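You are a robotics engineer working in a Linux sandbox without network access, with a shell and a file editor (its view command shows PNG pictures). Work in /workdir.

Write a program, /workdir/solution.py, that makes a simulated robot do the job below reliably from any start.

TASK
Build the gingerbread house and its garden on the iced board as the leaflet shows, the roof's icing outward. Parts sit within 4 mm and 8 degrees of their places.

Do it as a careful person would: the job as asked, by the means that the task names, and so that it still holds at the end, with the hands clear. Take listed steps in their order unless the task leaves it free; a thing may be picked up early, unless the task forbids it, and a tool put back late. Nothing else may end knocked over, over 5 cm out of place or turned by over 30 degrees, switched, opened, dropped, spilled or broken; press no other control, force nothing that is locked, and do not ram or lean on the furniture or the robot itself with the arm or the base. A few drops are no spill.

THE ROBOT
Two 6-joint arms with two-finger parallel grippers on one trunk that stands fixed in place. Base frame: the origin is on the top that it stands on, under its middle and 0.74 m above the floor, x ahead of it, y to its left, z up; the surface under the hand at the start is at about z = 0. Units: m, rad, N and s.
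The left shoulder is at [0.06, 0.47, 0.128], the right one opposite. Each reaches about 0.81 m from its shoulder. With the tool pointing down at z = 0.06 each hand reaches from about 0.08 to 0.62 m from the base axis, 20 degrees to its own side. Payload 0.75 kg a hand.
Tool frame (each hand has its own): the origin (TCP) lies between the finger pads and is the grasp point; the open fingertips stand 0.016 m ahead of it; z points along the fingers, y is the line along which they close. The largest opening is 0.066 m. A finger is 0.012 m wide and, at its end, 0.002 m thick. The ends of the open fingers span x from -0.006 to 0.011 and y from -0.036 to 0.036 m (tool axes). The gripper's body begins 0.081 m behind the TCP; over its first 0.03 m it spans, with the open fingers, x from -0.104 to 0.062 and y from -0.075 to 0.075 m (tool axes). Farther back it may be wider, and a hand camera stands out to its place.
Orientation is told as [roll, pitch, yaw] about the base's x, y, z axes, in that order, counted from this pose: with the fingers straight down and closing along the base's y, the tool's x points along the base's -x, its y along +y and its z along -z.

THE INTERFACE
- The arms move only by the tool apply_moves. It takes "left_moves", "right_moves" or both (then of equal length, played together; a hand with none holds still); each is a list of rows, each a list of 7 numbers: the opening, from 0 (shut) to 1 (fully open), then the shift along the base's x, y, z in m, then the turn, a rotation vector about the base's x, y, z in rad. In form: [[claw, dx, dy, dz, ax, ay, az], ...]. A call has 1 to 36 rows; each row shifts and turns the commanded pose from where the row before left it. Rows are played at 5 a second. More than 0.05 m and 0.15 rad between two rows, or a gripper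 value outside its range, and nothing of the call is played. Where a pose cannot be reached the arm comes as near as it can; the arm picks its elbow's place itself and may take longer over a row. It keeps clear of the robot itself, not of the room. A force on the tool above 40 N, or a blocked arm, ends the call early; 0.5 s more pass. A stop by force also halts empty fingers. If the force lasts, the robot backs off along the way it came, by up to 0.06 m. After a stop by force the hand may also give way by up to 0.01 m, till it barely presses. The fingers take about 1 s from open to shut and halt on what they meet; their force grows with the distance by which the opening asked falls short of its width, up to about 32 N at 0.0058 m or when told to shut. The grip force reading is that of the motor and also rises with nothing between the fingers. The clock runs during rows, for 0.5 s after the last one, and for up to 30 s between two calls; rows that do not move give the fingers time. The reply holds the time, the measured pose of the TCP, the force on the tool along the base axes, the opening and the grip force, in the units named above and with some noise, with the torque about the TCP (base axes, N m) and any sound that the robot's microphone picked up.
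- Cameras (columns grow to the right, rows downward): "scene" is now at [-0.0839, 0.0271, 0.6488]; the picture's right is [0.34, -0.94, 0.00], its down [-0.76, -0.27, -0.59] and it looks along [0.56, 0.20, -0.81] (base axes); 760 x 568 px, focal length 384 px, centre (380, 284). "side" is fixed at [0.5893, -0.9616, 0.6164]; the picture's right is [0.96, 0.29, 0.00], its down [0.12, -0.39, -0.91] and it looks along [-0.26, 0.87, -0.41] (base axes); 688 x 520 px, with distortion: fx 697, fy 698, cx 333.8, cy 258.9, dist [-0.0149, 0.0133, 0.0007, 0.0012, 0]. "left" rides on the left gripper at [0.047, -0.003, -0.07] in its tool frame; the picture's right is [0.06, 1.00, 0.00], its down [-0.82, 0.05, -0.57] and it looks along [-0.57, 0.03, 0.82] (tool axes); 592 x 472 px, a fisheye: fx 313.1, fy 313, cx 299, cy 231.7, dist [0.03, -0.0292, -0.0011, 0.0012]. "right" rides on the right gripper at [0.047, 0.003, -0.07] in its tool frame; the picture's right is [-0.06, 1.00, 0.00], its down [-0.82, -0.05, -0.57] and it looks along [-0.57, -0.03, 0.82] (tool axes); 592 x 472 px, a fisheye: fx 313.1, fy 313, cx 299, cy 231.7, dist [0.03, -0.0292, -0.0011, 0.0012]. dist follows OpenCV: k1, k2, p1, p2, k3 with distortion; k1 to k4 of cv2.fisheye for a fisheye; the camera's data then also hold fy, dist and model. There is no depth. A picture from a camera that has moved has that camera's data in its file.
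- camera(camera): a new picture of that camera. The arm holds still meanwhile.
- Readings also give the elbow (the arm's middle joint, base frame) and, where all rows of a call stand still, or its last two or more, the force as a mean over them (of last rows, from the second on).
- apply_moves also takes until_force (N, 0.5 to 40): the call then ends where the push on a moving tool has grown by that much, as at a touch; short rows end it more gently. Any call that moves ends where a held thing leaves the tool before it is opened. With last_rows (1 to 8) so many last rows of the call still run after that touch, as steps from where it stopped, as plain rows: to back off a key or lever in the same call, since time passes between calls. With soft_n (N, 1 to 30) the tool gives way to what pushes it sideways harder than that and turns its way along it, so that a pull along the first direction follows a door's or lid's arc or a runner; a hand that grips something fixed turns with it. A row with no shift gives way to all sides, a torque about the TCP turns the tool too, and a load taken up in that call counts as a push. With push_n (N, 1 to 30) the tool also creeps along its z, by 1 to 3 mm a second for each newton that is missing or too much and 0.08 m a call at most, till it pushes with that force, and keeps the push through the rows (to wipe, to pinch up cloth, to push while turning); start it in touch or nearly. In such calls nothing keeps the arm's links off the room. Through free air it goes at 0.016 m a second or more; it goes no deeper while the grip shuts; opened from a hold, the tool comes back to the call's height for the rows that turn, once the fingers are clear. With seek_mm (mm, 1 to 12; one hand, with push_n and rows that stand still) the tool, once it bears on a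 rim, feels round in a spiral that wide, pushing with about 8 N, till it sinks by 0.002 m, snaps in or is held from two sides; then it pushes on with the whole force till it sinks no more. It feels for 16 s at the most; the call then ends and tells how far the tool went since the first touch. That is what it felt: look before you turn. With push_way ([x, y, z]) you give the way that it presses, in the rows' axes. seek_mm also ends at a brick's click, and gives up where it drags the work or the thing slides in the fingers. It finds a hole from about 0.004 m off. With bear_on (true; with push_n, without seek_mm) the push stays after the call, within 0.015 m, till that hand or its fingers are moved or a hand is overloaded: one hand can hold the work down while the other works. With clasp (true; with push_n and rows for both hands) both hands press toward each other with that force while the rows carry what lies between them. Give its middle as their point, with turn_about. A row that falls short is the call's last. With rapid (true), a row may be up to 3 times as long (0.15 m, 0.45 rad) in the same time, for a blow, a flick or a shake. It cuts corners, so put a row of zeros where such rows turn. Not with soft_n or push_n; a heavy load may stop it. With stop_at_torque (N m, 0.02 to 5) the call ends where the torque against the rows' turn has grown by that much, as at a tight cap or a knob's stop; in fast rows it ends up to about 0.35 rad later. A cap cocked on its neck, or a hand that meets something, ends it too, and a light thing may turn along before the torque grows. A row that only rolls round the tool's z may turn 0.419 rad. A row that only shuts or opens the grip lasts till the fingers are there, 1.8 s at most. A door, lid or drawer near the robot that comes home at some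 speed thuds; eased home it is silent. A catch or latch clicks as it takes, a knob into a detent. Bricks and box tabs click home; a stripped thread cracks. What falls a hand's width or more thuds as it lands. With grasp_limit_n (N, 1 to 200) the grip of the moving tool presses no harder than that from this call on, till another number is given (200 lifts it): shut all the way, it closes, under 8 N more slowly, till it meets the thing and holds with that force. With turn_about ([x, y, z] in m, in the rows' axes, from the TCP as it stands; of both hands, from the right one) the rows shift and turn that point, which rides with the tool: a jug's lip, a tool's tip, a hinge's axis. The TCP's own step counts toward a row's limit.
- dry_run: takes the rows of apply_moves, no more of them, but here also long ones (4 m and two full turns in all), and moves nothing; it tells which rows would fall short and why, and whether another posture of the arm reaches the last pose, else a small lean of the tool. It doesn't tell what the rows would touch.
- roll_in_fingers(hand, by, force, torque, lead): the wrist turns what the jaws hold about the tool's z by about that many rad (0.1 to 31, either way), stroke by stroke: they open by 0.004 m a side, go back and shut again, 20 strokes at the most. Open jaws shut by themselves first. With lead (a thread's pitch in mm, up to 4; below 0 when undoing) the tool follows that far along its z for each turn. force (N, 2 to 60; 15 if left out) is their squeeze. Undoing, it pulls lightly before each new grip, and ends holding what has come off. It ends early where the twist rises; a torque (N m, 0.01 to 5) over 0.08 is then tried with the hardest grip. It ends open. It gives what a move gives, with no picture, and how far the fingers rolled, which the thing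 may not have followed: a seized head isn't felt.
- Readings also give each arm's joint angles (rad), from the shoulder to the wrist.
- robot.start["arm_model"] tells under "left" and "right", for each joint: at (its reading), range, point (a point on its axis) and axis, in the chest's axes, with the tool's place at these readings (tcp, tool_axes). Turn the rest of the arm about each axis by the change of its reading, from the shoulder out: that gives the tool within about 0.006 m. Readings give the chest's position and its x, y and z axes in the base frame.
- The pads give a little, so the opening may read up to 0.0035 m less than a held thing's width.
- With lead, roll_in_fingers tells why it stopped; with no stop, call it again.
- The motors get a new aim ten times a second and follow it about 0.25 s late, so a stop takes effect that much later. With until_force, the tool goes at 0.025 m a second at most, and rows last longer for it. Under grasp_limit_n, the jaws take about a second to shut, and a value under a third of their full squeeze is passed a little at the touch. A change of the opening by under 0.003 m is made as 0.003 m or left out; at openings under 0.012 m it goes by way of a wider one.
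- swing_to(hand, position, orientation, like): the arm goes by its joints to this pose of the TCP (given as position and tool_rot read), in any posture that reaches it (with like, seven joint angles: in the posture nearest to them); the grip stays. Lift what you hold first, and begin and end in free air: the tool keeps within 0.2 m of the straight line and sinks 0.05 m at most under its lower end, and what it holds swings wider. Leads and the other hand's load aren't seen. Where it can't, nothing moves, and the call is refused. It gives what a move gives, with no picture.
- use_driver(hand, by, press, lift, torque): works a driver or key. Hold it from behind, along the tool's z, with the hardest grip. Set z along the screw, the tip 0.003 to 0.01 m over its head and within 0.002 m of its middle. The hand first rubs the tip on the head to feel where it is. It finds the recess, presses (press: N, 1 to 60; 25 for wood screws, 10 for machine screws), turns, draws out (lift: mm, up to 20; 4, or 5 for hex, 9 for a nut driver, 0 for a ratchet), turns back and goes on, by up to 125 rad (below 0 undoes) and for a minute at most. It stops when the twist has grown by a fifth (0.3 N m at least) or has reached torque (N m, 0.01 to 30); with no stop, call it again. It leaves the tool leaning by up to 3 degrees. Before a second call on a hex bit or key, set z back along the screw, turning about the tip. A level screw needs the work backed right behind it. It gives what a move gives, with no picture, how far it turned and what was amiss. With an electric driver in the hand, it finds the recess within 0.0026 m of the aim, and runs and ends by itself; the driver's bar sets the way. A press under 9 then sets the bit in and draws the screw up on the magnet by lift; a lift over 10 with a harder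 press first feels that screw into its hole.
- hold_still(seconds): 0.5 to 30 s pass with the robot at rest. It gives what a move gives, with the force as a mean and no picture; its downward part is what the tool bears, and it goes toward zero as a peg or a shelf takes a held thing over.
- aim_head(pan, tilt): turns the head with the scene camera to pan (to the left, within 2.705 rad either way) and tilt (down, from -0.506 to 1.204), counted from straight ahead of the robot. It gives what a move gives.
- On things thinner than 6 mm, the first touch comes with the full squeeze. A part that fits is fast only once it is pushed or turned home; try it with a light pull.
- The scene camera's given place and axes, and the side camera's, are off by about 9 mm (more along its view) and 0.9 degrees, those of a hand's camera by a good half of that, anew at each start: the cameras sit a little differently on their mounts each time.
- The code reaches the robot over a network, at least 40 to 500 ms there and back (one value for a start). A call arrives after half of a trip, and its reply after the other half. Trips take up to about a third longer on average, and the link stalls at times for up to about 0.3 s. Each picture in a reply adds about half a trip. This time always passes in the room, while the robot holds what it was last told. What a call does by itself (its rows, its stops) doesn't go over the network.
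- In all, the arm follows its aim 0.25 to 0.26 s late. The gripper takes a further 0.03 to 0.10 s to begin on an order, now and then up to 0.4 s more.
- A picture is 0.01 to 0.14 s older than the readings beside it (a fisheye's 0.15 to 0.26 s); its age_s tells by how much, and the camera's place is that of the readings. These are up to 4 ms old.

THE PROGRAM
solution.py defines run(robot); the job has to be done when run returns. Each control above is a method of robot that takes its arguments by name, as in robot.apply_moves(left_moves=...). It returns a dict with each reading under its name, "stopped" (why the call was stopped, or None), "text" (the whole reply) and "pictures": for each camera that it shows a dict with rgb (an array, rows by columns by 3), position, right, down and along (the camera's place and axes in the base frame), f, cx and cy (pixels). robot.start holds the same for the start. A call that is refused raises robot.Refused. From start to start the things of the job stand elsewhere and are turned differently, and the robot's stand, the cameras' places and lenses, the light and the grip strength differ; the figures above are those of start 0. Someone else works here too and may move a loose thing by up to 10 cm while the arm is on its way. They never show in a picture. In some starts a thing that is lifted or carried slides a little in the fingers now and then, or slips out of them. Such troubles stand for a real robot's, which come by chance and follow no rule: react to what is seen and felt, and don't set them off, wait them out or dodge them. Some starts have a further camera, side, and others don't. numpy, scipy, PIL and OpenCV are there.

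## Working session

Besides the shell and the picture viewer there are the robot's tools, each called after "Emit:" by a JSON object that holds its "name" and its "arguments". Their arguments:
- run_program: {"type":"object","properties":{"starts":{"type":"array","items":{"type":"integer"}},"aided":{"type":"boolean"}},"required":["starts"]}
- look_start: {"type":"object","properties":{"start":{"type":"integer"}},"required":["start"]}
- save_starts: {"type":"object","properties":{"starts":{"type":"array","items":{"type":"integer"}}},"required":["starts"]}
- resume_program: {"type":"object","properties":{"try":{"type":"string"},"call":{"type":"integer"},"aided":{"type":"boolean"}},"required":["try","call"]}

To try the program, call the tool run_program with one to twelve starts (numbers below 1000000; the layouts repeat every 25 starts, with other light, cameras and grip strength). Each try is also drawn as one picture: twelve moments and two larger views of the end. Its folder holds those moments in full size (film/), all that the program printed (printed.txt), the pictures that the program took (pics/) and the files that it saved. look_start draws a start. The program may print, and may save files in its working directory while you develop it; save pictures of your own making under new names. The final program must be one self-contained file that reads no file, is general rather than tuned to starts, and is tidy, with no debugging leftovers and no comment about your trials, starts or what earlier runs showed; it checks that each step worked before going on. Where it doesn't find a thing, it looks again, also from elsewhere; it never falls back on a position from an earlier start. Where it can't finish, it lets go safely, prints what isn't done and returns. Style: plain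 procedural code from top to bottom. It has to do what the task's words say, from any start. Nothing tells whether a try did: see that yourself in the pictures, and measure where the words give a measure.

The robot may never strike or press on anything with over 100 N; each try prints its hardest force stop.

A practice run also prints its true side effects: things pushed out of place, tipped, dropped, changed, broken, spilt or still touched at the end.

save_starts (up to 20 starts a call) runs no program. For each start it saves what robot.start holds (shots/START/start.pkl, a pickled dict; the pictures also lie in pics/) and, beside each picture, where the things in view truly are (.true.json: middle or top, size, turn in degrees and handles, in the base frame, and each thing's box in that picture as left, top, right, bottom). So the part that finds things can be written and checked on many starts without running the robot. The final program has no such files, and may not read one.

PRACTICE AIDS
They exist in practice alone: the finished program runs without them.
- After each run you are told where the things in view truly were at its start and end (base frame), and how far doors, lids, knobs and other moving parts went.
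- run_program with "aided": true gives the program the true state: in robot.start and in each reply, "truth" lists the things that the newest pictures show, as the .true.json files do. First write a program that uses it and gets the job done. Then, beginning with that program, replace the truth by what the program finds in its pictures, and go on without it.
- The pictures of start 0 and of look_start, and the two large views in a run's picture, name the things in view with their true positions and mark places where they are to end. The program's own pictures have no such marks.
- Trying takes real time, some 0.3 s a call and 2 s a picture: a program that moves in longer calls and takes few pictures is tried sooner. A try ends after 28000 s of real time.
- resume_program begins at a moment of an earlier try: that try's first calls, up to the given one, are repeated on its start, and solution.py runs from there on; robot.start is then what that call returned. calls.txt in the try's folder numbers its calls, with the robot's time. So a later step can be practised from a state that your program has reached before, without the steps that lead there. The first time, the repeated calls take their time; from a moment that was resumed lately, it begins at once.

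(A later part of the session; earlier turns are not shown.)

```bash
cd /workdir && ls && wc -l src/*.py && cat src/h_skills.py
```

```text
ba.py
body.pkl
build.py
cl
dev.py
dv.py
e1.py
e2.py
e3.py
ed.py
exp1.py
exp2.py
exp3.py
exp4.py
exp5.py
explib.py
fing.pkl
fing0.py
fing1.py
geo.py
kin0.py
kin1.pkl
kin1.py
kin2.pkl
kin2.py
lg
m.py
mont.py
pics
plotj.py
runs
shapeba.py
shots
so.py
solution.py
src
st.py
start0
sv.py
t1.py
t2.py
t3.py
t4.py
t5.py
t6.py
tail.py
tb.py
tb2.py
tbody.py
tbody2.py
tbody3.py
tf.py
tfall.py
tg.py
ti.py
tj.py
tk.py
tl.py
tl2.py
tm.py
tmoved.py
tn.py
tp.py
tp2.py
tp3.py
tp_a.txt
tp_b.txt
tq.py
tq2.py
tr.py
tr.sh
tro.py
truth.pkl
ts.py
tsag.py
tt.py
tu.py
tv.py
tw.py
tw2.py
tw3.py
tx.py
v
  194 src/a_base.py
  211 src/b_shapes.py
  224 src/c_vision.py
  260 src/d_world.py
  257 src/e_motion.py
  230 src/f_look.py
  167 src/g_plan.py
  355 src/h_skills.py
  169 src/z_main.py
 2067 total


# ---------------------------------------------------------------- taking and setting parts

PLACED = spread(1.2, (2, 1, 1))                     # how a part may settle when it is let go
GENTLE, FULL = 10, 200                              # limits to a grip, in N
ASIDES = np.array([(0, 0), (0, 0), (1.5, 1.5), (-1.5, -1.5), (-1.5, 1.5), (1.5, -1.5)]) * MM


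def off_goal(part):
    """How the middle of a part is shifted from its goal, along the board's axes, and by what angle it is turned."""
    middle = shift(z=part.shape.height / 2)
    goal, pose = part.goal @ middle, inv(where(world.board)) @ where(part) @ middle
    angles = [apart(goal, pose @ inv(middle) @ like @ middle)[1] for like in likenesses(part.shape)]
    if part.shape.round:
        along = goal[:3, 2] @ pose[:3, 2]
        angles = [np.arccos(min(abs(along) if part.shape is STICK else along, 1))]
    return pose[:3, 3] - goal[:3, 3], min(angles)


def is_seated(part):
    """Whether a part rests where it should, though a roof panel or the stick may be off along the ridge."""
    if part.on is not world.board or part.lost:
        return False
    off, angle = off_goal(part)
    if part.shape in (ROOF, STICK):
        return norm(off[::2]) < 0.005 and abs(off[1]) < 0.014 and angle < 7 * DEG
    return norm(off) < 0.0035 and angle < 7 * DEG


def is_home(part):
    return is_seated(part) and (part.shape not in (ROOF, STICK) or abs(off_goal(part)[0][1]) < 0.0025)


def nearest_arm(part):
    return min((arm for arm in world.arms if not load_of(arm)), key=lambda arm: norm(SHOULDER[arm.name] - where(part)[:3, 3]))


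def find_again(part):
    """Look for a part that wasn't where it should be."""
    if part.on:
        seen, support_seen = watch(nearest_arm(part), [part, part.on])
        if not support_seen:
            find_fixture(part.on, where(part.on)[:3, 3])
            seen, _ = watch(nearest_arm(part), [part, part.on])
        part.lost = not seen
    if part.lost and part.shape in LOLLIPOPS.values():
        find_lollipop(part)
    if part.lost:
        raise Trouble("it can't be found")


def check_grip(arm, part):
    if not is_gripped(arm, part.grip):
        put(part, None, where(part), ANYWHERE)
        part.lost = True
        raise Trouble("it slipped out of the fingers")


def grip_on(part):
    """The grip as it has turned out."""
    return Record(**{**vars(part.grip), "pose": inv(part.local)})


def is_gripped(arm, grip):
    return max(grip.width - 0.0055, 0.0006) < arm.gap < grip.width + 0.001


def close_on(arm, part, grip):
    """Shut the fingers on a part, which centres it and lays it flat against the pads."""
    ball = grip.width > 0.02
    off = to_vector(inv(where(arm) @ PINCH) @ where(part) @ grip.pose @ PINCH) * (1, 0, 1, ball, 1, ball)
    set_gap(arm, 0, 2)
    if not is_gripped(arm, grip):
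        set_gap(arm, grip.gap)
        glide(arm, where(arm) @ grip.back)
        part.lost = part.on not in world.arms
        raise Trouble("the fingers missed it")
    part.grip = grip
    local = PINCH @ from_vector(off) @ inv(grip.pose @ PINCH)
    sliding = spread((2.5, 0.15, 2.5), 3 if ball else (0.4, 3, 0.4))
    sliding = carried(inv(local) @ PINCH, sliding)
    put(part, arm, local, sliding / 2, sliding)


def come_to(arm, part, grip):
    """Bring the open fingers around a part, looking on the way."""
    things = [part.on] * (part.on in (world.board, world.rack, world.tray)) + [part]
    travel(arm, reach(arm, where(part) @ grip.pose @ grip.back), grip.gap)
    if not any(look(arm, *things)) and things[1:]:
        part.lost = True
        raise Trouble("it isn't where it was")
    settle(arm, where(part) @ grip.pose @ grip.back @ shift(z=0.008), 0.002)
    glide(arm, where(part) @ grip.pose)
    if (inv(where(part) @ grip.pose) @ where(arm))[2, 3] > -0.006:
        settle(arm, where(part) @ grip.pose, 0.0016, 2)
    look(arm, *things)
    if apart(where(arm), where(part) @ grip.pose)[0] > 0.0045:
        glide(arm, where(arm) @ grip.back)
        raise Trouble("the fingers didn't get around it")


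def take(part, hold):
    """Make sure that a part is still there, grip it and lift it straight up."""
    arm, support = hold.arm, part.on
    part.local = part.local @ inv(where(part)) @ hold.pose
    if not watch(arm, [part, support] if support else [part])[0]:
        part.lost = True
        raise Trouble("it isn't where it was")
    come_to(arm, part, hold.grip)
    close_on(arm, part, hold.grip)
    if support:
        loosen(support, NUDGE / 16)
    lift(arm)
    check_grip(arm, part)


def lift(arm):
    """Raise a hand straight up, gently at first, by as much of 0.1 m as it can reach."""
    paths = [lines(arm, [shift(z=rise) @ where(arm)], 0.004) for rise in (0.1, 0.08, 0.06, 0.045, 0.03, 0.015)]
    if not any(paths):
        raise Trouble(f"the {arm.name} hand can't go up from there")
    path = next(filter(None, paths))
    follow(arm, path[:3] + path[::-4][::-1])


def back_off():
    """Take the hands out of tight places: straight up with a part, else back along the fingers."""
    for arm in sorted(world.arms, key=lambda arm: bool(load_of(arm))):
        if room(arm, [arm.q], arm.gap, scenery_for(arm), held(arm))[0] < 0.01:
            lift(arm) if load_of(arm) else glide(arm, where(arm) @ shift(z=-BACK))


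def hand_over(part, handover):
    """Pass a part to the other hand; both grip gently while they share it, since two firm grips could snap it."""
    giver, taker = part.on, part.on.other
    travel(giver, handover.q)
    check_grip(giver, part)
    loosen(part, part.leeway / 2)
    if not watch(taker, [part], views=2)[0]:
        raise Trouble("it can't be seen in the hand")
    part.local, given = part.local @ handover.like, part.grip
    come_to(taker, part, handover.grip)
    try:
        for arm in world.arms:
            set_squeeze(arm, GENTLE)
        close_on(taker, part, handover.grip)
        set_gap(giver, given.gap)
    finally:
        for arm in (taker, giver):
            set_squeeze(arm, FULL)
    glide(giver, where(giver) @ given.back)
    travel(giver, giver.home)
    check_grip(taker, part)


def tool_for(part, pose):
    """The tool pose that holds a part at a pose on the board."""
    return where(world.board) @ pose @ inv(part.local)


def sunk(part, goal):
    """How far the highest corner of a held part's foot is above its goal."""
    foot = part.shape.surface[part.shape.surface[:, 2] < 1e-6]
    return apply(inv(where(world.board)) @ where(part), foot)[:, 2].max() - goal[2, 3]


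def line_up(arm, part, pose):
    """Hold a part at a pose just over its place, as the cameras of both hands see it."""
    settle(arm, tool_for(part, shift(z=0.006) @ pose), 0.001, 2)
    look(arm, world.board, part)
    settle(arm, tool_for(part, pose), 0.001, 1)
    look(arm.other, world.board, part)
    settle(arm, tool_for(part, pose), 0.0006)


def rocking(part, goal, cock, lean):
    """The poses by which a plate enters its slot: one corner of its foot first, which slides across the slot until
    it catches, then along it to its end."""
    foot = part.shape.outline[part.shape.outline[:, 1] == 0, 0].max()
    signs = np.sign([cock, lean, 1])
    corner = shift(*signs * (foot, part.shape.half, 0))
    return [goal @ shift(*signs * place * MM) @ corner @ turn("x", -leaning * lean) @ turn("y", cocking * cock) @ inv(corner)
            for place, cocking, leaning in (((-3, -2.3, 11), 1, 1), ((-3, -2.3, 5.5), 1, 1), ((-3, 2.3, 4.5), 1, 1),
                                            ((1, 0.5, 3), 1, 0.3), ((0.7, 0, 2), 0.1, 0))]


def way_in(arm, part, goal):
    """The poses on the board by which a part goes in, from just over its place on."""
    if part.shape in (ROOF, STICK):
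        return [shift(z=0.004) @ goal]
    if part.entry > 0.01 or part.shape.round:
        return [shift(z=part.entry + above) @ goal for above in (0.003, -0.005, -0.035) if part.entry + above > 0]
    tree = scenery([part, world.board])
    for share in (1, 0.6, 0.25):
        ways = [rocking(part, goal, cock * share * DEG, lean * share * DEG) for cock, lean in product((7, -7), (8, -8))]
        holds = [try_hold(arm, grip_on(part), where(world.board) @ way[1], 0.015, tree, 0.04) for way in ways]
        if any(holds):
            return ways[holds.index(min(filter(None, holds), key=lambda hold: hold.cost))]
    return rocking(part, goal, 0.5 * DEG, 0.5 * DEG)


def insert(arm, part, goal, way):
    """Lower a part into its slot, its hole or the notches of the parts below; tells whether it went in."""
    line_up(arm, part, way[0])
    for pose in way[1:] + [goal]:
        glide(arm, tool_for(part, pose), step=0.004 if part.entry < 0.01 else 0.005, touching=True)
    loosen(part, part.leeway / 2)
    look(arm.other, world.board, part)
    short = sunk(part, goal)
    if 0.0015 < short < min(0.8 * part.entry, 0.015):
        glide(arm, shift(z=-short) @ tool_for(part, goal), touching=True)
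    return sunk(part, goal) < 0.005


def lay_roof(arm, part, goal):
    """Stand a roof panel in its hooks, then let it sink on the inner finger, which is drawn out from under it."""
    glide(arm, tool_for(part, goal), step=0.002, touching=True)
    standing, tool = where(world.board) @ goal, where(arm)
    outward = -standing[:3, 1]
    opened = shift(*(0.003 * outward)) @ tool
    tip = apply(opened @ PINCH, (0, 0, 0.008)) - 0.0065 * outward
    edge = apply(where(world.board) @ part.goal @ steeper(5 * DEG), (apply(inv(standing), tip)[0], 0.003, 0.084))
    drawn = shift(*(edge - tip)) @ opened
    glide(arm, opened, opened, opened, openings=0.013, touching=True)
    glide(arm, drawn, drawn @ shift(z=-0.005), step=0.002, touching=True)


def is_inside_out(view, part):
    """Whether a view shows a roof panel's icing on the face that was taken for the plain one, or the reverse."""
    side = np.sign(apply(inv(where(part)), view.pose[:3, 3])[1])
    spots = pixels(view, apply(where(part), box(np.arange(-52, 53), [3 * side], np.arange(10, 75))))
    shown = in_frame(view, spots) & (sample(view.hidden, spots, 0) == 0)
    if is_edge_on(view, part) or shown.mean() < 0.5:
        return False
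    blue = np.log(sample(view.rgb[..., 2], spots[shown]) + 12)
    icing = np.mean(blue > np.quantile(blue, 0.25) + 0.5)
    return icing < 0.03 if side < 0 else icing > 0.2


def let_go(arm, part, pose):
    """Draw the open hand back from a part on the board, and look at how that rests."""
    put(part, world.board, pose, PLACED)
    glide(arm, where(arm) @ part.grip.back, step=0.007)
    seen = [look(each, world.board, part)[1] for each in (arm, arm.other)]
    if part.shape in (ROOF, STICK) or not all(seen) and not is_home(part):
        seen.append(watch(arm, [part, world.board])[0])
    part.lost = not any(seen)


def show(part, coming):
    """Let the free hand see a held part and the board; where the house hides the part, raise it for that."""
    arm, board = part.on, world.board
    check_grip(arm, part)
    loosen(part, part.leeway / 2)
    seen, board_seen = watch(arm.other, [part, board], coming, 2)
    if not seen:
        lift(arm)
        seen = watch(arm.other, [part, board], coming, 2)[0]
        travel(arm, coming[0])
        board_seen = watch(arm.other, [part, board], coming)[1]
    if not board_seen:
        find_fixture(board, where(board)[:3, 3])
    if not (seen and board_seen):
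        raise Trouble("it can't be seen over its place")


def centre(arm, part, goal):
    """Hold a part that crosses others exactly in its place, so that it doesn't leave them leaning."""
    pose = shift(z=0.0015) @ goal
    settle(arm, tool_for(part, pose), 0.0008, 2)
    look(arm.other, world.board, part)
    settle(arm, tool_for(part, pose), 0.0008, 2)


def set_down(part, hold):
    """Carry a part over its place, line it up by both cameras, set it there and let go."""
    arm, goal = hold.arm, inv(where(world.board)) @ hold.pose
    way = way_in(arm, part, goal)
    tools = [tool_for(part, pose) for pose in (shift(z=part.entry + 0.02) @ goal, way[0], goal)]
    coming = [reach(arm, tool, hold.q) for tool in tools + [tools[2] @ hold.grip.back]]
    travel(arm, coming[0])
    show(part, coming)
    if part.shape is ROOF:
        if is_inside_out(arm.other.view, part):
            put(part, arm, part.local @ FLIPS[1], part.leeway)
            raise Trouble("its icing faces inward")
        line_up(arm, part, way[0])
        lay_roof(arm, part, goal)
        return let_go(arm, part, part.goal)
    if part.shape is STICK:
        line_up(arm, part, way[0])
        settle(arm, tool_for(part, goal), 0.0007, 2)
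    else:
        for aside in ASIDES:
            if insert(arm, part, goal, [goal @ shift(*aside) @ inv(goal) @ pose for pose in way]):
                break
            glide(arm, shift(z=part.entry + 0.015 - sunk(part, goal)) @ where(arm), step=0.005)
            show(part, coming)
        else:
            raise Trouble("it doesn't go in")
        if part.entry > 0.01:
            centre(arm, part, goal)
    set_gap(arm, part.grip.gap)
    let_go(arm, part, part.goal if part.shape is STICK else goal)


def nudge(part):
    """Push a roof panel or the stick along the ridge to its place, by its end, with shut fingers."""
    board, off = world.board, off_goal(part)[0]
    way = -np.sign(off[1]) * np.array([0, 1.0, 0])
    end = apply(part.goal, (0, 0, part.shape.height / 2)) + off * (1, 0, 1) - way * (0.06 if part.shape is STICK else 0.062)
    tips, tree, holds = finger(FINGER[:4], 0, 1), scenery(), []
    for arm, lean, roll in product(world.arms, range(35, 81, 15), range(0, 360, 45)):
        tool = from_axes(way, way * np.sin(lean * DEG) - UP * np.cos(lean * DEG), end) @ turn("z", roll * DEG)
        tool = tool @ shift(-PINCH_X, 0, -0.015)
        tool = shift(*(-way * ((apply(tool, np.r_[tips, tips * (1, -1, 1)]) - end) @ way).max())) @ tool
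        grip = Record(pose=shift(*(-way * (abs(off[1]) + 0.008))) @ tool, back=shift(z=-BACK), gap=0.0, cost=0.0, end=tool)
        holds.append(try_hold(arm, grip, where(board), 0, tree, 0.08))
    if not any(holds):
        raise Trouble("its end is out of reach")
    hold = min(filter(None, holds), key=lambda hold: hold.cost)
    arm, part.grip = hold.arm, hold.grip
    travel(arm, reach(arm, where(board) @ part.grip.pose @ part.grip.back), 0.0)
    look(arm, board, part)
    settle(arm, where(board) @ part.grip.pose, 0.001)
    glide(arm, where(board) @ part.grip.end, step=0.002, touching=True)
    settle(arm, where(board) @ part.grip.end, 0.001, 1)
    glide(arm, where(board) @ part.grip.pose)
    let_go(arm, part, shift(*off / 2) @ part.goal)


def lay_aside(part):
    """Lower a held part onto a free spot of the table, if possible tilted as it is, and let go of it there."""
    arm, grip, tree, holds = part.on, grip_on(part), scenery([part], finished_house()), []
    for k in range(900):
        if k == 600 and holds:
            break
        pose = turn("z", RANDOM.uniform(-np.pi, np.pi)) @ (where(part) if k < 600 else DOWN @ part.local)
        points = np.vstack([apply(pose, part.shape.surface), apply(pose @ grip.pose, FINGER + 0.002 * UP)])
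        spot = (*RANDOM.uniform((0.1, -0.25), (0.5, 0.4)) - pose[:2, 3], 0.001 - points[:, 2].min())
        free = min(tree.query(points[:-len(FINGER)] + spot)[0].min(), 0.04)
        hold = free > 0.012 and try_hold(arm, grip, shift(*spot) @ pose, 0.04, tree, 0.15)
        if hold:
            hold.cost -= 100 * free
            holds.append(hold)
    if not holds:
        raise Trouble("there is no free spot to lay it on")
    pose = min(holds, key=lambda hold: hold.cost).pose
    travel(arm, reach(arm, shift(z=0.04) @ pose @ grip.pose))
    glide(arm, pose @ grip.pose, step=0.005, touching=True)
    set_gap(arm, grip.gap)
    put(part, None, where(part), LYING)
    glide(arm, where(arm) @ grip.back)
    part.lost = not look(arm, part)[0]
```

```bash
cd /workdir && cat src/f_look.py src/z_main.py
```

```text
# ---------------------------------------------------------------- looking around

def viewpoints(arm, point, distances, steepest=0.25, coming=()):
    """Postures with room around them from which the camera looks at a point, between its fingers."""
    tree, found = scenery_for(arm, coming), []
    for _ in range(2500):
        way = unit(RANDOM.standard_normal(3))
        way[2] = -abs(way[2])
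        if way[2] > -steepest:
            continue
        eye = from_axes(RANDOM.standard_normal(3), way, point - way * RANDOM.uniform(*distances))
        q = reach(arm, eye @ turn("x", -18 * DEG) @ inv(arm.camera.local))
        if q is not None and abs(q[3]) < 1.4 and room(arm, [q], WIDEST, tree)[0] > 0.028:
            found.append(q)
            if len(found) == 40:
                break
    return found


def view_worth(arm, q, things):
    """How much a picture from a posture would add to what is known of a part, and of its place on a second thing."""
    view, tool = Record(**vars(arm.lens)), forward(arm.name, q)
    view.pose = tool @ arm.camera.local
    mask_hands(view, tool, WIDEST)
    part, noise, worth = things[0], 0, 0
    for thing in things:
        (edges, own), pose = figure(thing), where(thing)
        slope = contour(view, edges, pose, in_the_way(thing) + [(a, pose @ b, c, d) for a, b, c, d in own]).slope
        information = slope.T @ slope * 300 / (60 + len(slope)) + inv(spread(8, 8))
        noise += carried(inv(where(part)) @ pose, inv(information) + blur_of(view, thing))
        worth += 3 * np.log(min(len(slope) + 1, 60 if thing is part else 150))
    prior = doubt(part, things[1] if things[1:] else arm.camera) + part.leeway / 25
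    return worth - 2 * is_edge_on(view, part) - np.linalg.slogdet(inv(inv(prior) + inv(noise)) + spread(0.25, 0.4))[1]


def look(arm, *things):
    """Take a picture and learn from it; tells for each of the things whether it shows."""
    view = photograph(arm)
    return [sight(view, thing) for thing in things]


def watch(arm, things, coming=(), views=1):
    """Bring a free hand's camera to where it sees things well, and look, till each has shown in so many views."""
    middle = middle_of(things[0])
    options = viewpoints(arm, middle, (0.13, 0.25), 0.1, coming) + viewpoints(arm, middle, (0.25, 0.42), 0.1, coming)[:20]
    if room(arm, [arm.q], WIDEST, scenery_for(arm, coming))[0] > 0.025 and arm.opening == WIDEST:
        options.append(arm.q)
    seen = np.zeros(len(things), int)
    for _ in range(views + 3):
        if not options or seen.min() >= views:
            break
        best = max(options, key=lambda q: view_worth(arm, q, things) - 0.3 * norm(q - arm.q))
        with suppress(NoWay):
            if best is not arm.q:
                travel(arm, best, WIDEST)
            seen += look(arm, *things[::-1])[::-1]
        options = [q for q in options if apart(forward(arm.name, q), forward(arm.name, best))[0] > 0.05]
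    return seen > 0


def nearest_arm(part):
    """The free hand that is nearest to a part."""
    return min((arm for arm in world.arms if not load_of(arm)), key=lambda arm: norm(SHOULDER[arm.name] - middle_of(part)))


def look_down(point):
    """A picture of a spot on the table from high above, by the nearer free hand that can take one."""
    for arm in sorted(world.arms, key=lambda arm: norm(SHOULDER[arm.name][:2] - point[:2])):
        options = [] if load_of(arm) else viewpoints(arm, np.r_[point[:2], 0], (0.33, 0.42), 0.85)
        options.sort(key=lambda q: norm(q - arm.q) + 4 * (forward(arm.name, q) @ arm.camera.local)[2, 2])
        for q in options[:3]:
            with suppress(NoWay):
                travel(arm, q, WIDEST)
                return photograph(arm)
    return None


def spots_around(point, step):
    return [point[:2] + step * np.array(way) for way in ((0, 0), (0, 0), (0, 1), (0, -1), (1, 0), (-1, 0))]


def find_fixture(thing, near):
    """Find the board, the rack or the tray, looking from one place after another."""
    headings = heading(thing.local) + np.arange(-25, 26) * 3 * DEG if is_found(thing) else np.arange(120) * 3 * DEG
    for spot in spots_around(near, 0.11):
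        view = look_down(spot)
        if view:
            sight_fingers(view)
            if discover(view, thing, spot, 0.15, headings, 120):
                return view
    raise Trouble(f"the {thing.name} can't be found")


def sight_fixtures(view):
    for thing in (world.board, world.rack, world.tray):
        if is_found(thing):
            sight(view, thing)


def calibrate(views):
    """Learn the errors of the joints and the cameras' mounts from pictures taken in very different postures."""
    for arm, things in zip(world.arms, ((world.board, world.rack), (world.tray, world.board))):
        taken = [arm.q]
        for k in range(6):
            options = viewpoints(arm, where(things[k % 2])[:3, 3], (0.28, 0.42), 0.55)
            if options:
                taken.append(max(options, key=lambda q: min(norm((q - done) * (2, 2, 2, 1, 1, 0.4)) for done in taken)))
                travel(arm, taken[-1], (WIDEST, 0.04, WIDEST)[k % 3])
                views.append(photograph(arm))
                sight_fingers(views[-1])
                sight_fixtures(views[-1])
        travel(arm, arm.home, WIDEST)
    world.covariance = world.first_covariance.copy()
    for view in views:
        recall(view)
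        sight_fingers(view)
        sight_fixtures(view)


def recall(view):
    """Bring the arms' model to where they stood for a view."""
    for arm, reading in zip(world.arms, view.readings):
        note_joints(arm, reading)
    view.pose = where(view.arm.camera)
    mask_hands(view, where(view.arm), view.gap)


def is_screened(part, eye, points):
    """Whether another thing is between the eye and any of some points."""
    return any(hits(shape, place, eye, points, False).any() for shape, place, _, _ in in_the_way(part))


def spot_lollipop(view, part):
    """Search a view for a lollipop that rests on something, with its collar and its ball in sight."""
    results = []
    for pose in lying_lollipops(view, part.shape.cue):
        collar, ball = apply(pose, np.outer((0.011, 0.057), UP))
        rests = ball[2] < 0.016 or is_screened(part, ball, [ball - 0.016 * UP])
        if rests and not is_screened(part, view.pose[:3, 3], [collar, ball]):
            results.append(fit(view, part.shape.edges, pose, 2 * LYING + shakiness(view, pose)))
    result = max(results, key=lambda each: each.count * each.share, default=None)
    if result and is_good(result, 20, 0.75):
        put(part, None, result.pose, 4 * LYING, LYING)
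        absorb(view, part, result)
        part.lost = False


def fallen_poses(view, part, spot):
    """Poses in which a part may have come to rest near a spot: lying anyhow, or toppled across its slot."""
    poses, (support, place) = [], part.origin
    for level, lean in product((0, 0.02), [90] if part.shape is STICK else range(-60, 121, 15)):
        resting = turn("x", lean * DEG) @ shift(*-part.shape.surface.mean(0))
        resting = shift(z=level - apply(resting, part.shape.surface)[:, 2].min()) @ resting
        headings = np.arange(0, 360, 6) * DEG if lean > 60 else heading(where(support)) + np.arange(-12, 13, 6) * DEG
        if level or lean > 60:
            places = search([view], moved_edges(resting, part.shape.edges), spot, 0.12, headings)
            poses += [place @ resting for place in places[:3]]
    return poses


def spot_fallen(view, part, spot):
    """Search a view for a fallen part that doesn't run into the others, and make sure of it from nearer by."""
    (edges, own), surface = figure(part), part.shape.surface
    unsure = spread(4, 5, surface.mean(0))
    others = cKDTree(np.vstack([apply(where(other), other.shape.surface) for other in world.parts if other is not part]))
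    results = [fit(view, edges, pose, unsure + shakiness(view, pose), in_the_way(part), own)
               for pose in fallen_poses(view, part, spot)]
    result = max((each for each in results if is_good(each, 30)), default=None, key=lambda each: each.count
                 * each.share ** 2 * np.exp(-15 * np.mean(others.query(apply(each.pose, surface))[0] < 0.0025)))
    if result:
        put(part, None, result.pose, unsure, unsure / 6)
        absorb(view, part, result)
        part.lost = not watch(nearest_arm(part), [part], views=2)[0]


def find_loose(part):
    """Find a part that lies somewhere, looking from one place after another."""
    near, before = middle_of(part)[:2], (part.on, part.local)
    everywhere = sorted(product((0.17, 0.42), (-0.2, 0.0, 0.2, 0.4)), key=lambda spot: norm(near - spot))
    for spot in spots_around(near, 0.05)[1:] + list(np.array(everywhere)):
        put(part, None, shift(*near, -1), LYING)
        view = look_down(spot)
        if view:
            spot_lollipop(view, part) if part.shape in LOLLIPOPS.values() else spot_fallen(view, part, spot)
        if not part.lost:
            return
    put(part, *before, part.leeway)


def find_side_wall(views):
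    """Measure where the table meets the wall behind the rack, by the step in colour along that line."""
    first = max(0.56, apply(where(world.rack), RACK.surface)[:, 1].max() + 0.01)
    lines_y = np.arange(first, 0.85, 0.002)
    points = box(np.arange(100, 560, 6), lines_y / MM, [0]).reshape(-1, len(lines_y), 3)
    total, weight = np.zeros(len(lines_y)), np.full(len(lines_y), 2)
    for view in views:
        spots = pixels(view, points)
        shown = in_frame(view, spots) & (sample(view.hidden, spots, 0) == 0)
        for part in stock(world.rack):
            shown[shown] = ~hits(part.shape, where(part), view.pose[:3, 3], points[shown], False)
        slopes = gaussian_filter1d(np.log(sample(view.rgb, spots) + 12), 1.5, axis=1, order=1)
        steps = np.ma.median(np.ma.array(slopes, mask=~np.dstack([shown] * 3)), 0).filled(0)
        enough = shown.sum(0) >= 20
        total += enough * norm(steps - gaussian_filter1d(steps, 6, axis=0), axis=1)
        weight += enough
    strength = total / weight
    world.side_wall = lines_y[strength.argmax()] + 0.006 if strength.max() > 0.008 else max(world.side_wall, first)


def survey():
    """Find everything, with the hands kept high until the arms' errors are known."""
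    for arm in world.arms[::-1]:
        travel(arm, arm.home, WIDEST)
    views = [find_fixture(thing, near) for thing, near in
             ((world.board, (0.27, 0.18)), (world.rack, (0.33, 0.46)), (world.tray, (0.3, -0.12)))]
    calibrate(views)
    for part, view in product(world.parts[-2:], views[::-1]):
        recall(view)
        spot_lollipop(view, part) if part.lost else sight(view, part)
    for near in ((0.56, 0.15), (0.6, -0.3)):
        leaflet_pose = search(views, LEAFLET.edges, np.array(near), 0.15, np.arange(-108, -70, 3) * DEG)[0]
        add_thing("leaflet", LEAFLET, None, leaflet_pose, NUDGE)
    set_gap(world.arms[0], WIDEST, 1)
    find_side_wall(views)
    for part in world.parts[-2:]:
        if part.lost:
            find_loose(part)
    world.floor = 0.0


# ---------------------------------------------------------------- the job

def add_arm(hand):
    start = world.robot.start
    lens, reading = make_view(start["pictures"][hand]), joint_reading(start, hand)
    mount = inv(tool_reading(start, hand)) @ lens.pose
    joints = add_thing(hand + " joints", covariance=np.diag((np.array([1, 1, 1.5, 2.5, 2.5, 3]) * DEG) ** 2))
    home = inverse(hand, shift(0.3, 0.3 * np.sign(SHOULDER[hand][1]), 0.27) @ DOWN)
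    arm = add_thing(hand, None, joints, np.eye(4), FLEX, reading=reading, offsets=np.zeros(6), sides=np.zeros(6),
                    gap=start[hand + "_finger_gap"], opening=WIDEST, mount=mount, lens=lens, home=home,
                    trail=[], refused=[])
    arm.camera, lens.arm = add_thing(hand + " camera", None, arm, mount, spread((3, 3, 6), 0.4)), arm
    start_afresh(arm)
    pose_arm(arm)
    return arm


def add_part(name, shape, on, local, goal, entry=0.008, needs=()):
    """A part with its place in the rack or the tray, its goal on the board, how deep it goes in there, and the
    numbers of the parts that it rests on."""
    world.parts.append(add_thing(name, shape, on, local, IN_SLOT, origin=(on, local), goal=goal, entry=entry,
                                 needs=needs, lost=not on))


def set_up(robot):
    vars(world).clear()
    vars(world).update(robot=robot, reply=robot.start, things=[], parts=[], covariance=np.zeros((0, 0)),
                       floor=0.17, side_wall=0.595)
    left, right = world.arms = [add_arm(hand) for hand in HANDS]
    left.other, right.other = right, left
    world.board, world.rack, world.tray = add_thing("board", BOARD), add_thing("rack", RACK), add_thing("tray", TRAY)
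    rack, tray, across = world.rack, world.tray, turn("z", np.pi / 2)
    stand = [shift(0, -0.1 + 0.04 * k, 0.008) for k in range(6)]
    for k, side in enumerate((-1, 1)):
        add_part("side wall", WALL, rack, stand[k], shift(0.043 * side, 0.032, 0.008) @ across)
    add_part("door gable", DOOR_GABLE, rack, stand[4], shift(0, -0.011, 0.016), 0.072, (0, 1))
    add_part("window gable", WINDOW_GABLE, rack, stand[5], shift(0, 0.075, 0.016), 0.072, (0, 1))
    for k, side in enumerate((-1, 1)):
        add_part("roof panel", ROOF, rack, stand[2 + k], shift(0, 0.032, 0.016) @ turn("z", side * np.pi / 2)
                 @ shift(0, -0.061, 0.0668) @ turn("x", -np.pi / 4) @ shift(y=-0.003), needs=(2, 3))
    add_part("candy stick", STICK, tray, shift(-0.06, -0.095, 0.03) @ turn("y", np.pi / 2),
             shift(0, 0.092, 0.15) @ turn("x", np.pi / 2), needs=(4, 5))
    for side in (-1, 1):
        add_part("lower tree half", LOWER_TREE, tray, shift(0.042 * side, 0, 0.0125), shift(0.107 * side, 0.02, 0.008))
    for k, side in enumerate((-1, 1)):
        add_part("pointed tree half", POINTED_TREE, tray, shift(0.042 * side, 0.045, 0.0125),
                 shift(0.107 * side, 0.02, 0.016) @ across, 0.05, (7 + k,))
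    add_part("gingerbread man", MAN, tray, shift(-0.044, -0.045, 0.0125), shift(-0.058, -0.075, 0.008))
    add_part("fence", FENCE, tray, shift(0.036, -0.045, 0.0125), shift(0.058, -0.075, 0.008))
    for colour, x in HOLES.items():
        add_part(colour + " lollipop", LOLLIPOPS[colour], None, shift(0.3, 0, -1), shift(x * MM, -0.072, 0.008))
    world.first_covariance = world.covariance.copy()


def holds_on(part):
    """The holds by which a part can be taken, with room to spare if there are such."""
    holds = best_holds(part, [where(part)], 0.035, 0.08) or best_holds(part, [where(part)], 0.02, 0.02)
    if not holds:
        raise Trouble("it is out of reach")
    return holds


def mend(part):
    """Look closely at a part on the board that seems to sit wrongly; push it to its place or take it up again."""
    part.lost = not watch(nearest_arm(part), [part, world.board], views=2)[0]
    if part.lost or is_home(part):
        return
    if is_seated(part):
        nudge(part)
    elif any(other.on is world.board and world.parts.index(part) in other.needs for other in world.parts):
        raise Trouble("it sits wrongly under other parts")
    else:
        take(part, plan(part, holds_on(part), 0.1)[0])


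def next_step(part):
    if part.lost:
        find_again(part)
    elif part.on in world.arms:
        _, end, handover = plan(part, [Record(arm=part.on, grip=grip_on(part), cost=0)], 0.02)
        set_down(part, end) if end else hand_over(part, handover)
    elif part.on is world.board:
        mend(part)
    else:
        take(part, plan(part, holds_on(part), 0.1)[0])


def is_handy(part):
    """Whether a lollipop lies off the board, where it can still be taken when the house stands."""
    points = apply(inv(where(world.board)) @ where(part), part.shape.surface)
    if part.lost or part.on in world.arms or (abs(points[:, :2]) < (0.135, 0.1)).all(1).any():
        return False
    return bool(best_holds(part, [where(part)], 0.035, 0.08, more=finished_house()))


def next_step_aside(part):
    if part.lost:
        find_again(part)
    elif part.on in world.arms:
        lay_aside(part)
    else:
        take(part, holds_on(part)[0])


def attempt(part, step):
    """Do a step; if that goes wrong, say why and draw back."""
    try:
        step(part)
        return True
    except (Trouble, world.robot.Refused) as trouble:
        print(f"{part.name}: {trouble}")
    with suppress(Trouble, world.robot.Refused):
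        back_off()
    return False


def bring(part, step, is_there):
    """Take a part from wherever it is to where it should be, a step at a time, and don't keep it in the hand.

    A lollipop that gives trouble again and again is laid down and taken anew."""
    troubles = 0
    for _ in range(30):
        if is_there(part) or troubles == 10:
            break
        if not attempt(part, step):
            troubles += 1
            if troubles % 3 == 0 and part.on in world.arms and part.shape in LOLLIPOPS.values():
                attempt(part, lay_aside)
    if part.on in world.arms:
        attempt(part, lay_aside)


def inspect():
    """See each part on the board once more."""
    unseen = [part for part in world.parts if part.on is world.board]
    while unseen:
        part = unseen.pop()
        arm = nearest_arm(part)
        part.lost = not watch(arm, [part, world.board])[0]
        unseen = [other for other in unseen if part.lost or is_edge_on(arm.view, other) or not sight(arm.view, other)]


def build():
    for part in world.parts[-2:]:
        bring(part, next_step_aside, is_handy)
    for _ in range(2):
        for part in world.parts:
            if all(is_seated(world.parts[k]) for k in part.needs):
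                bring(part, next_step, is_home)
        inspect()
        if all(is_home(part) for part in world.parts):
            break


def run(robot):
    set_up(robot)
    try:
        survey()
        build()
    except (Trouble, robot.Refused) as trouble:
        print(f"Stopped: {trouble}")
    for arm in world.arms:
        with suppress(Trouble, robot.Refused):
            lay_aside(load_of(arm)) if load_of(arm) else back_off()
            travel(arm, arm.home, WIDEST)
    left_over = [part.name for part in world.parts if not is_home(part)]
    print("Not done: " + ", ".join(left_over) if left_over else "The house and its garden are built.")
```

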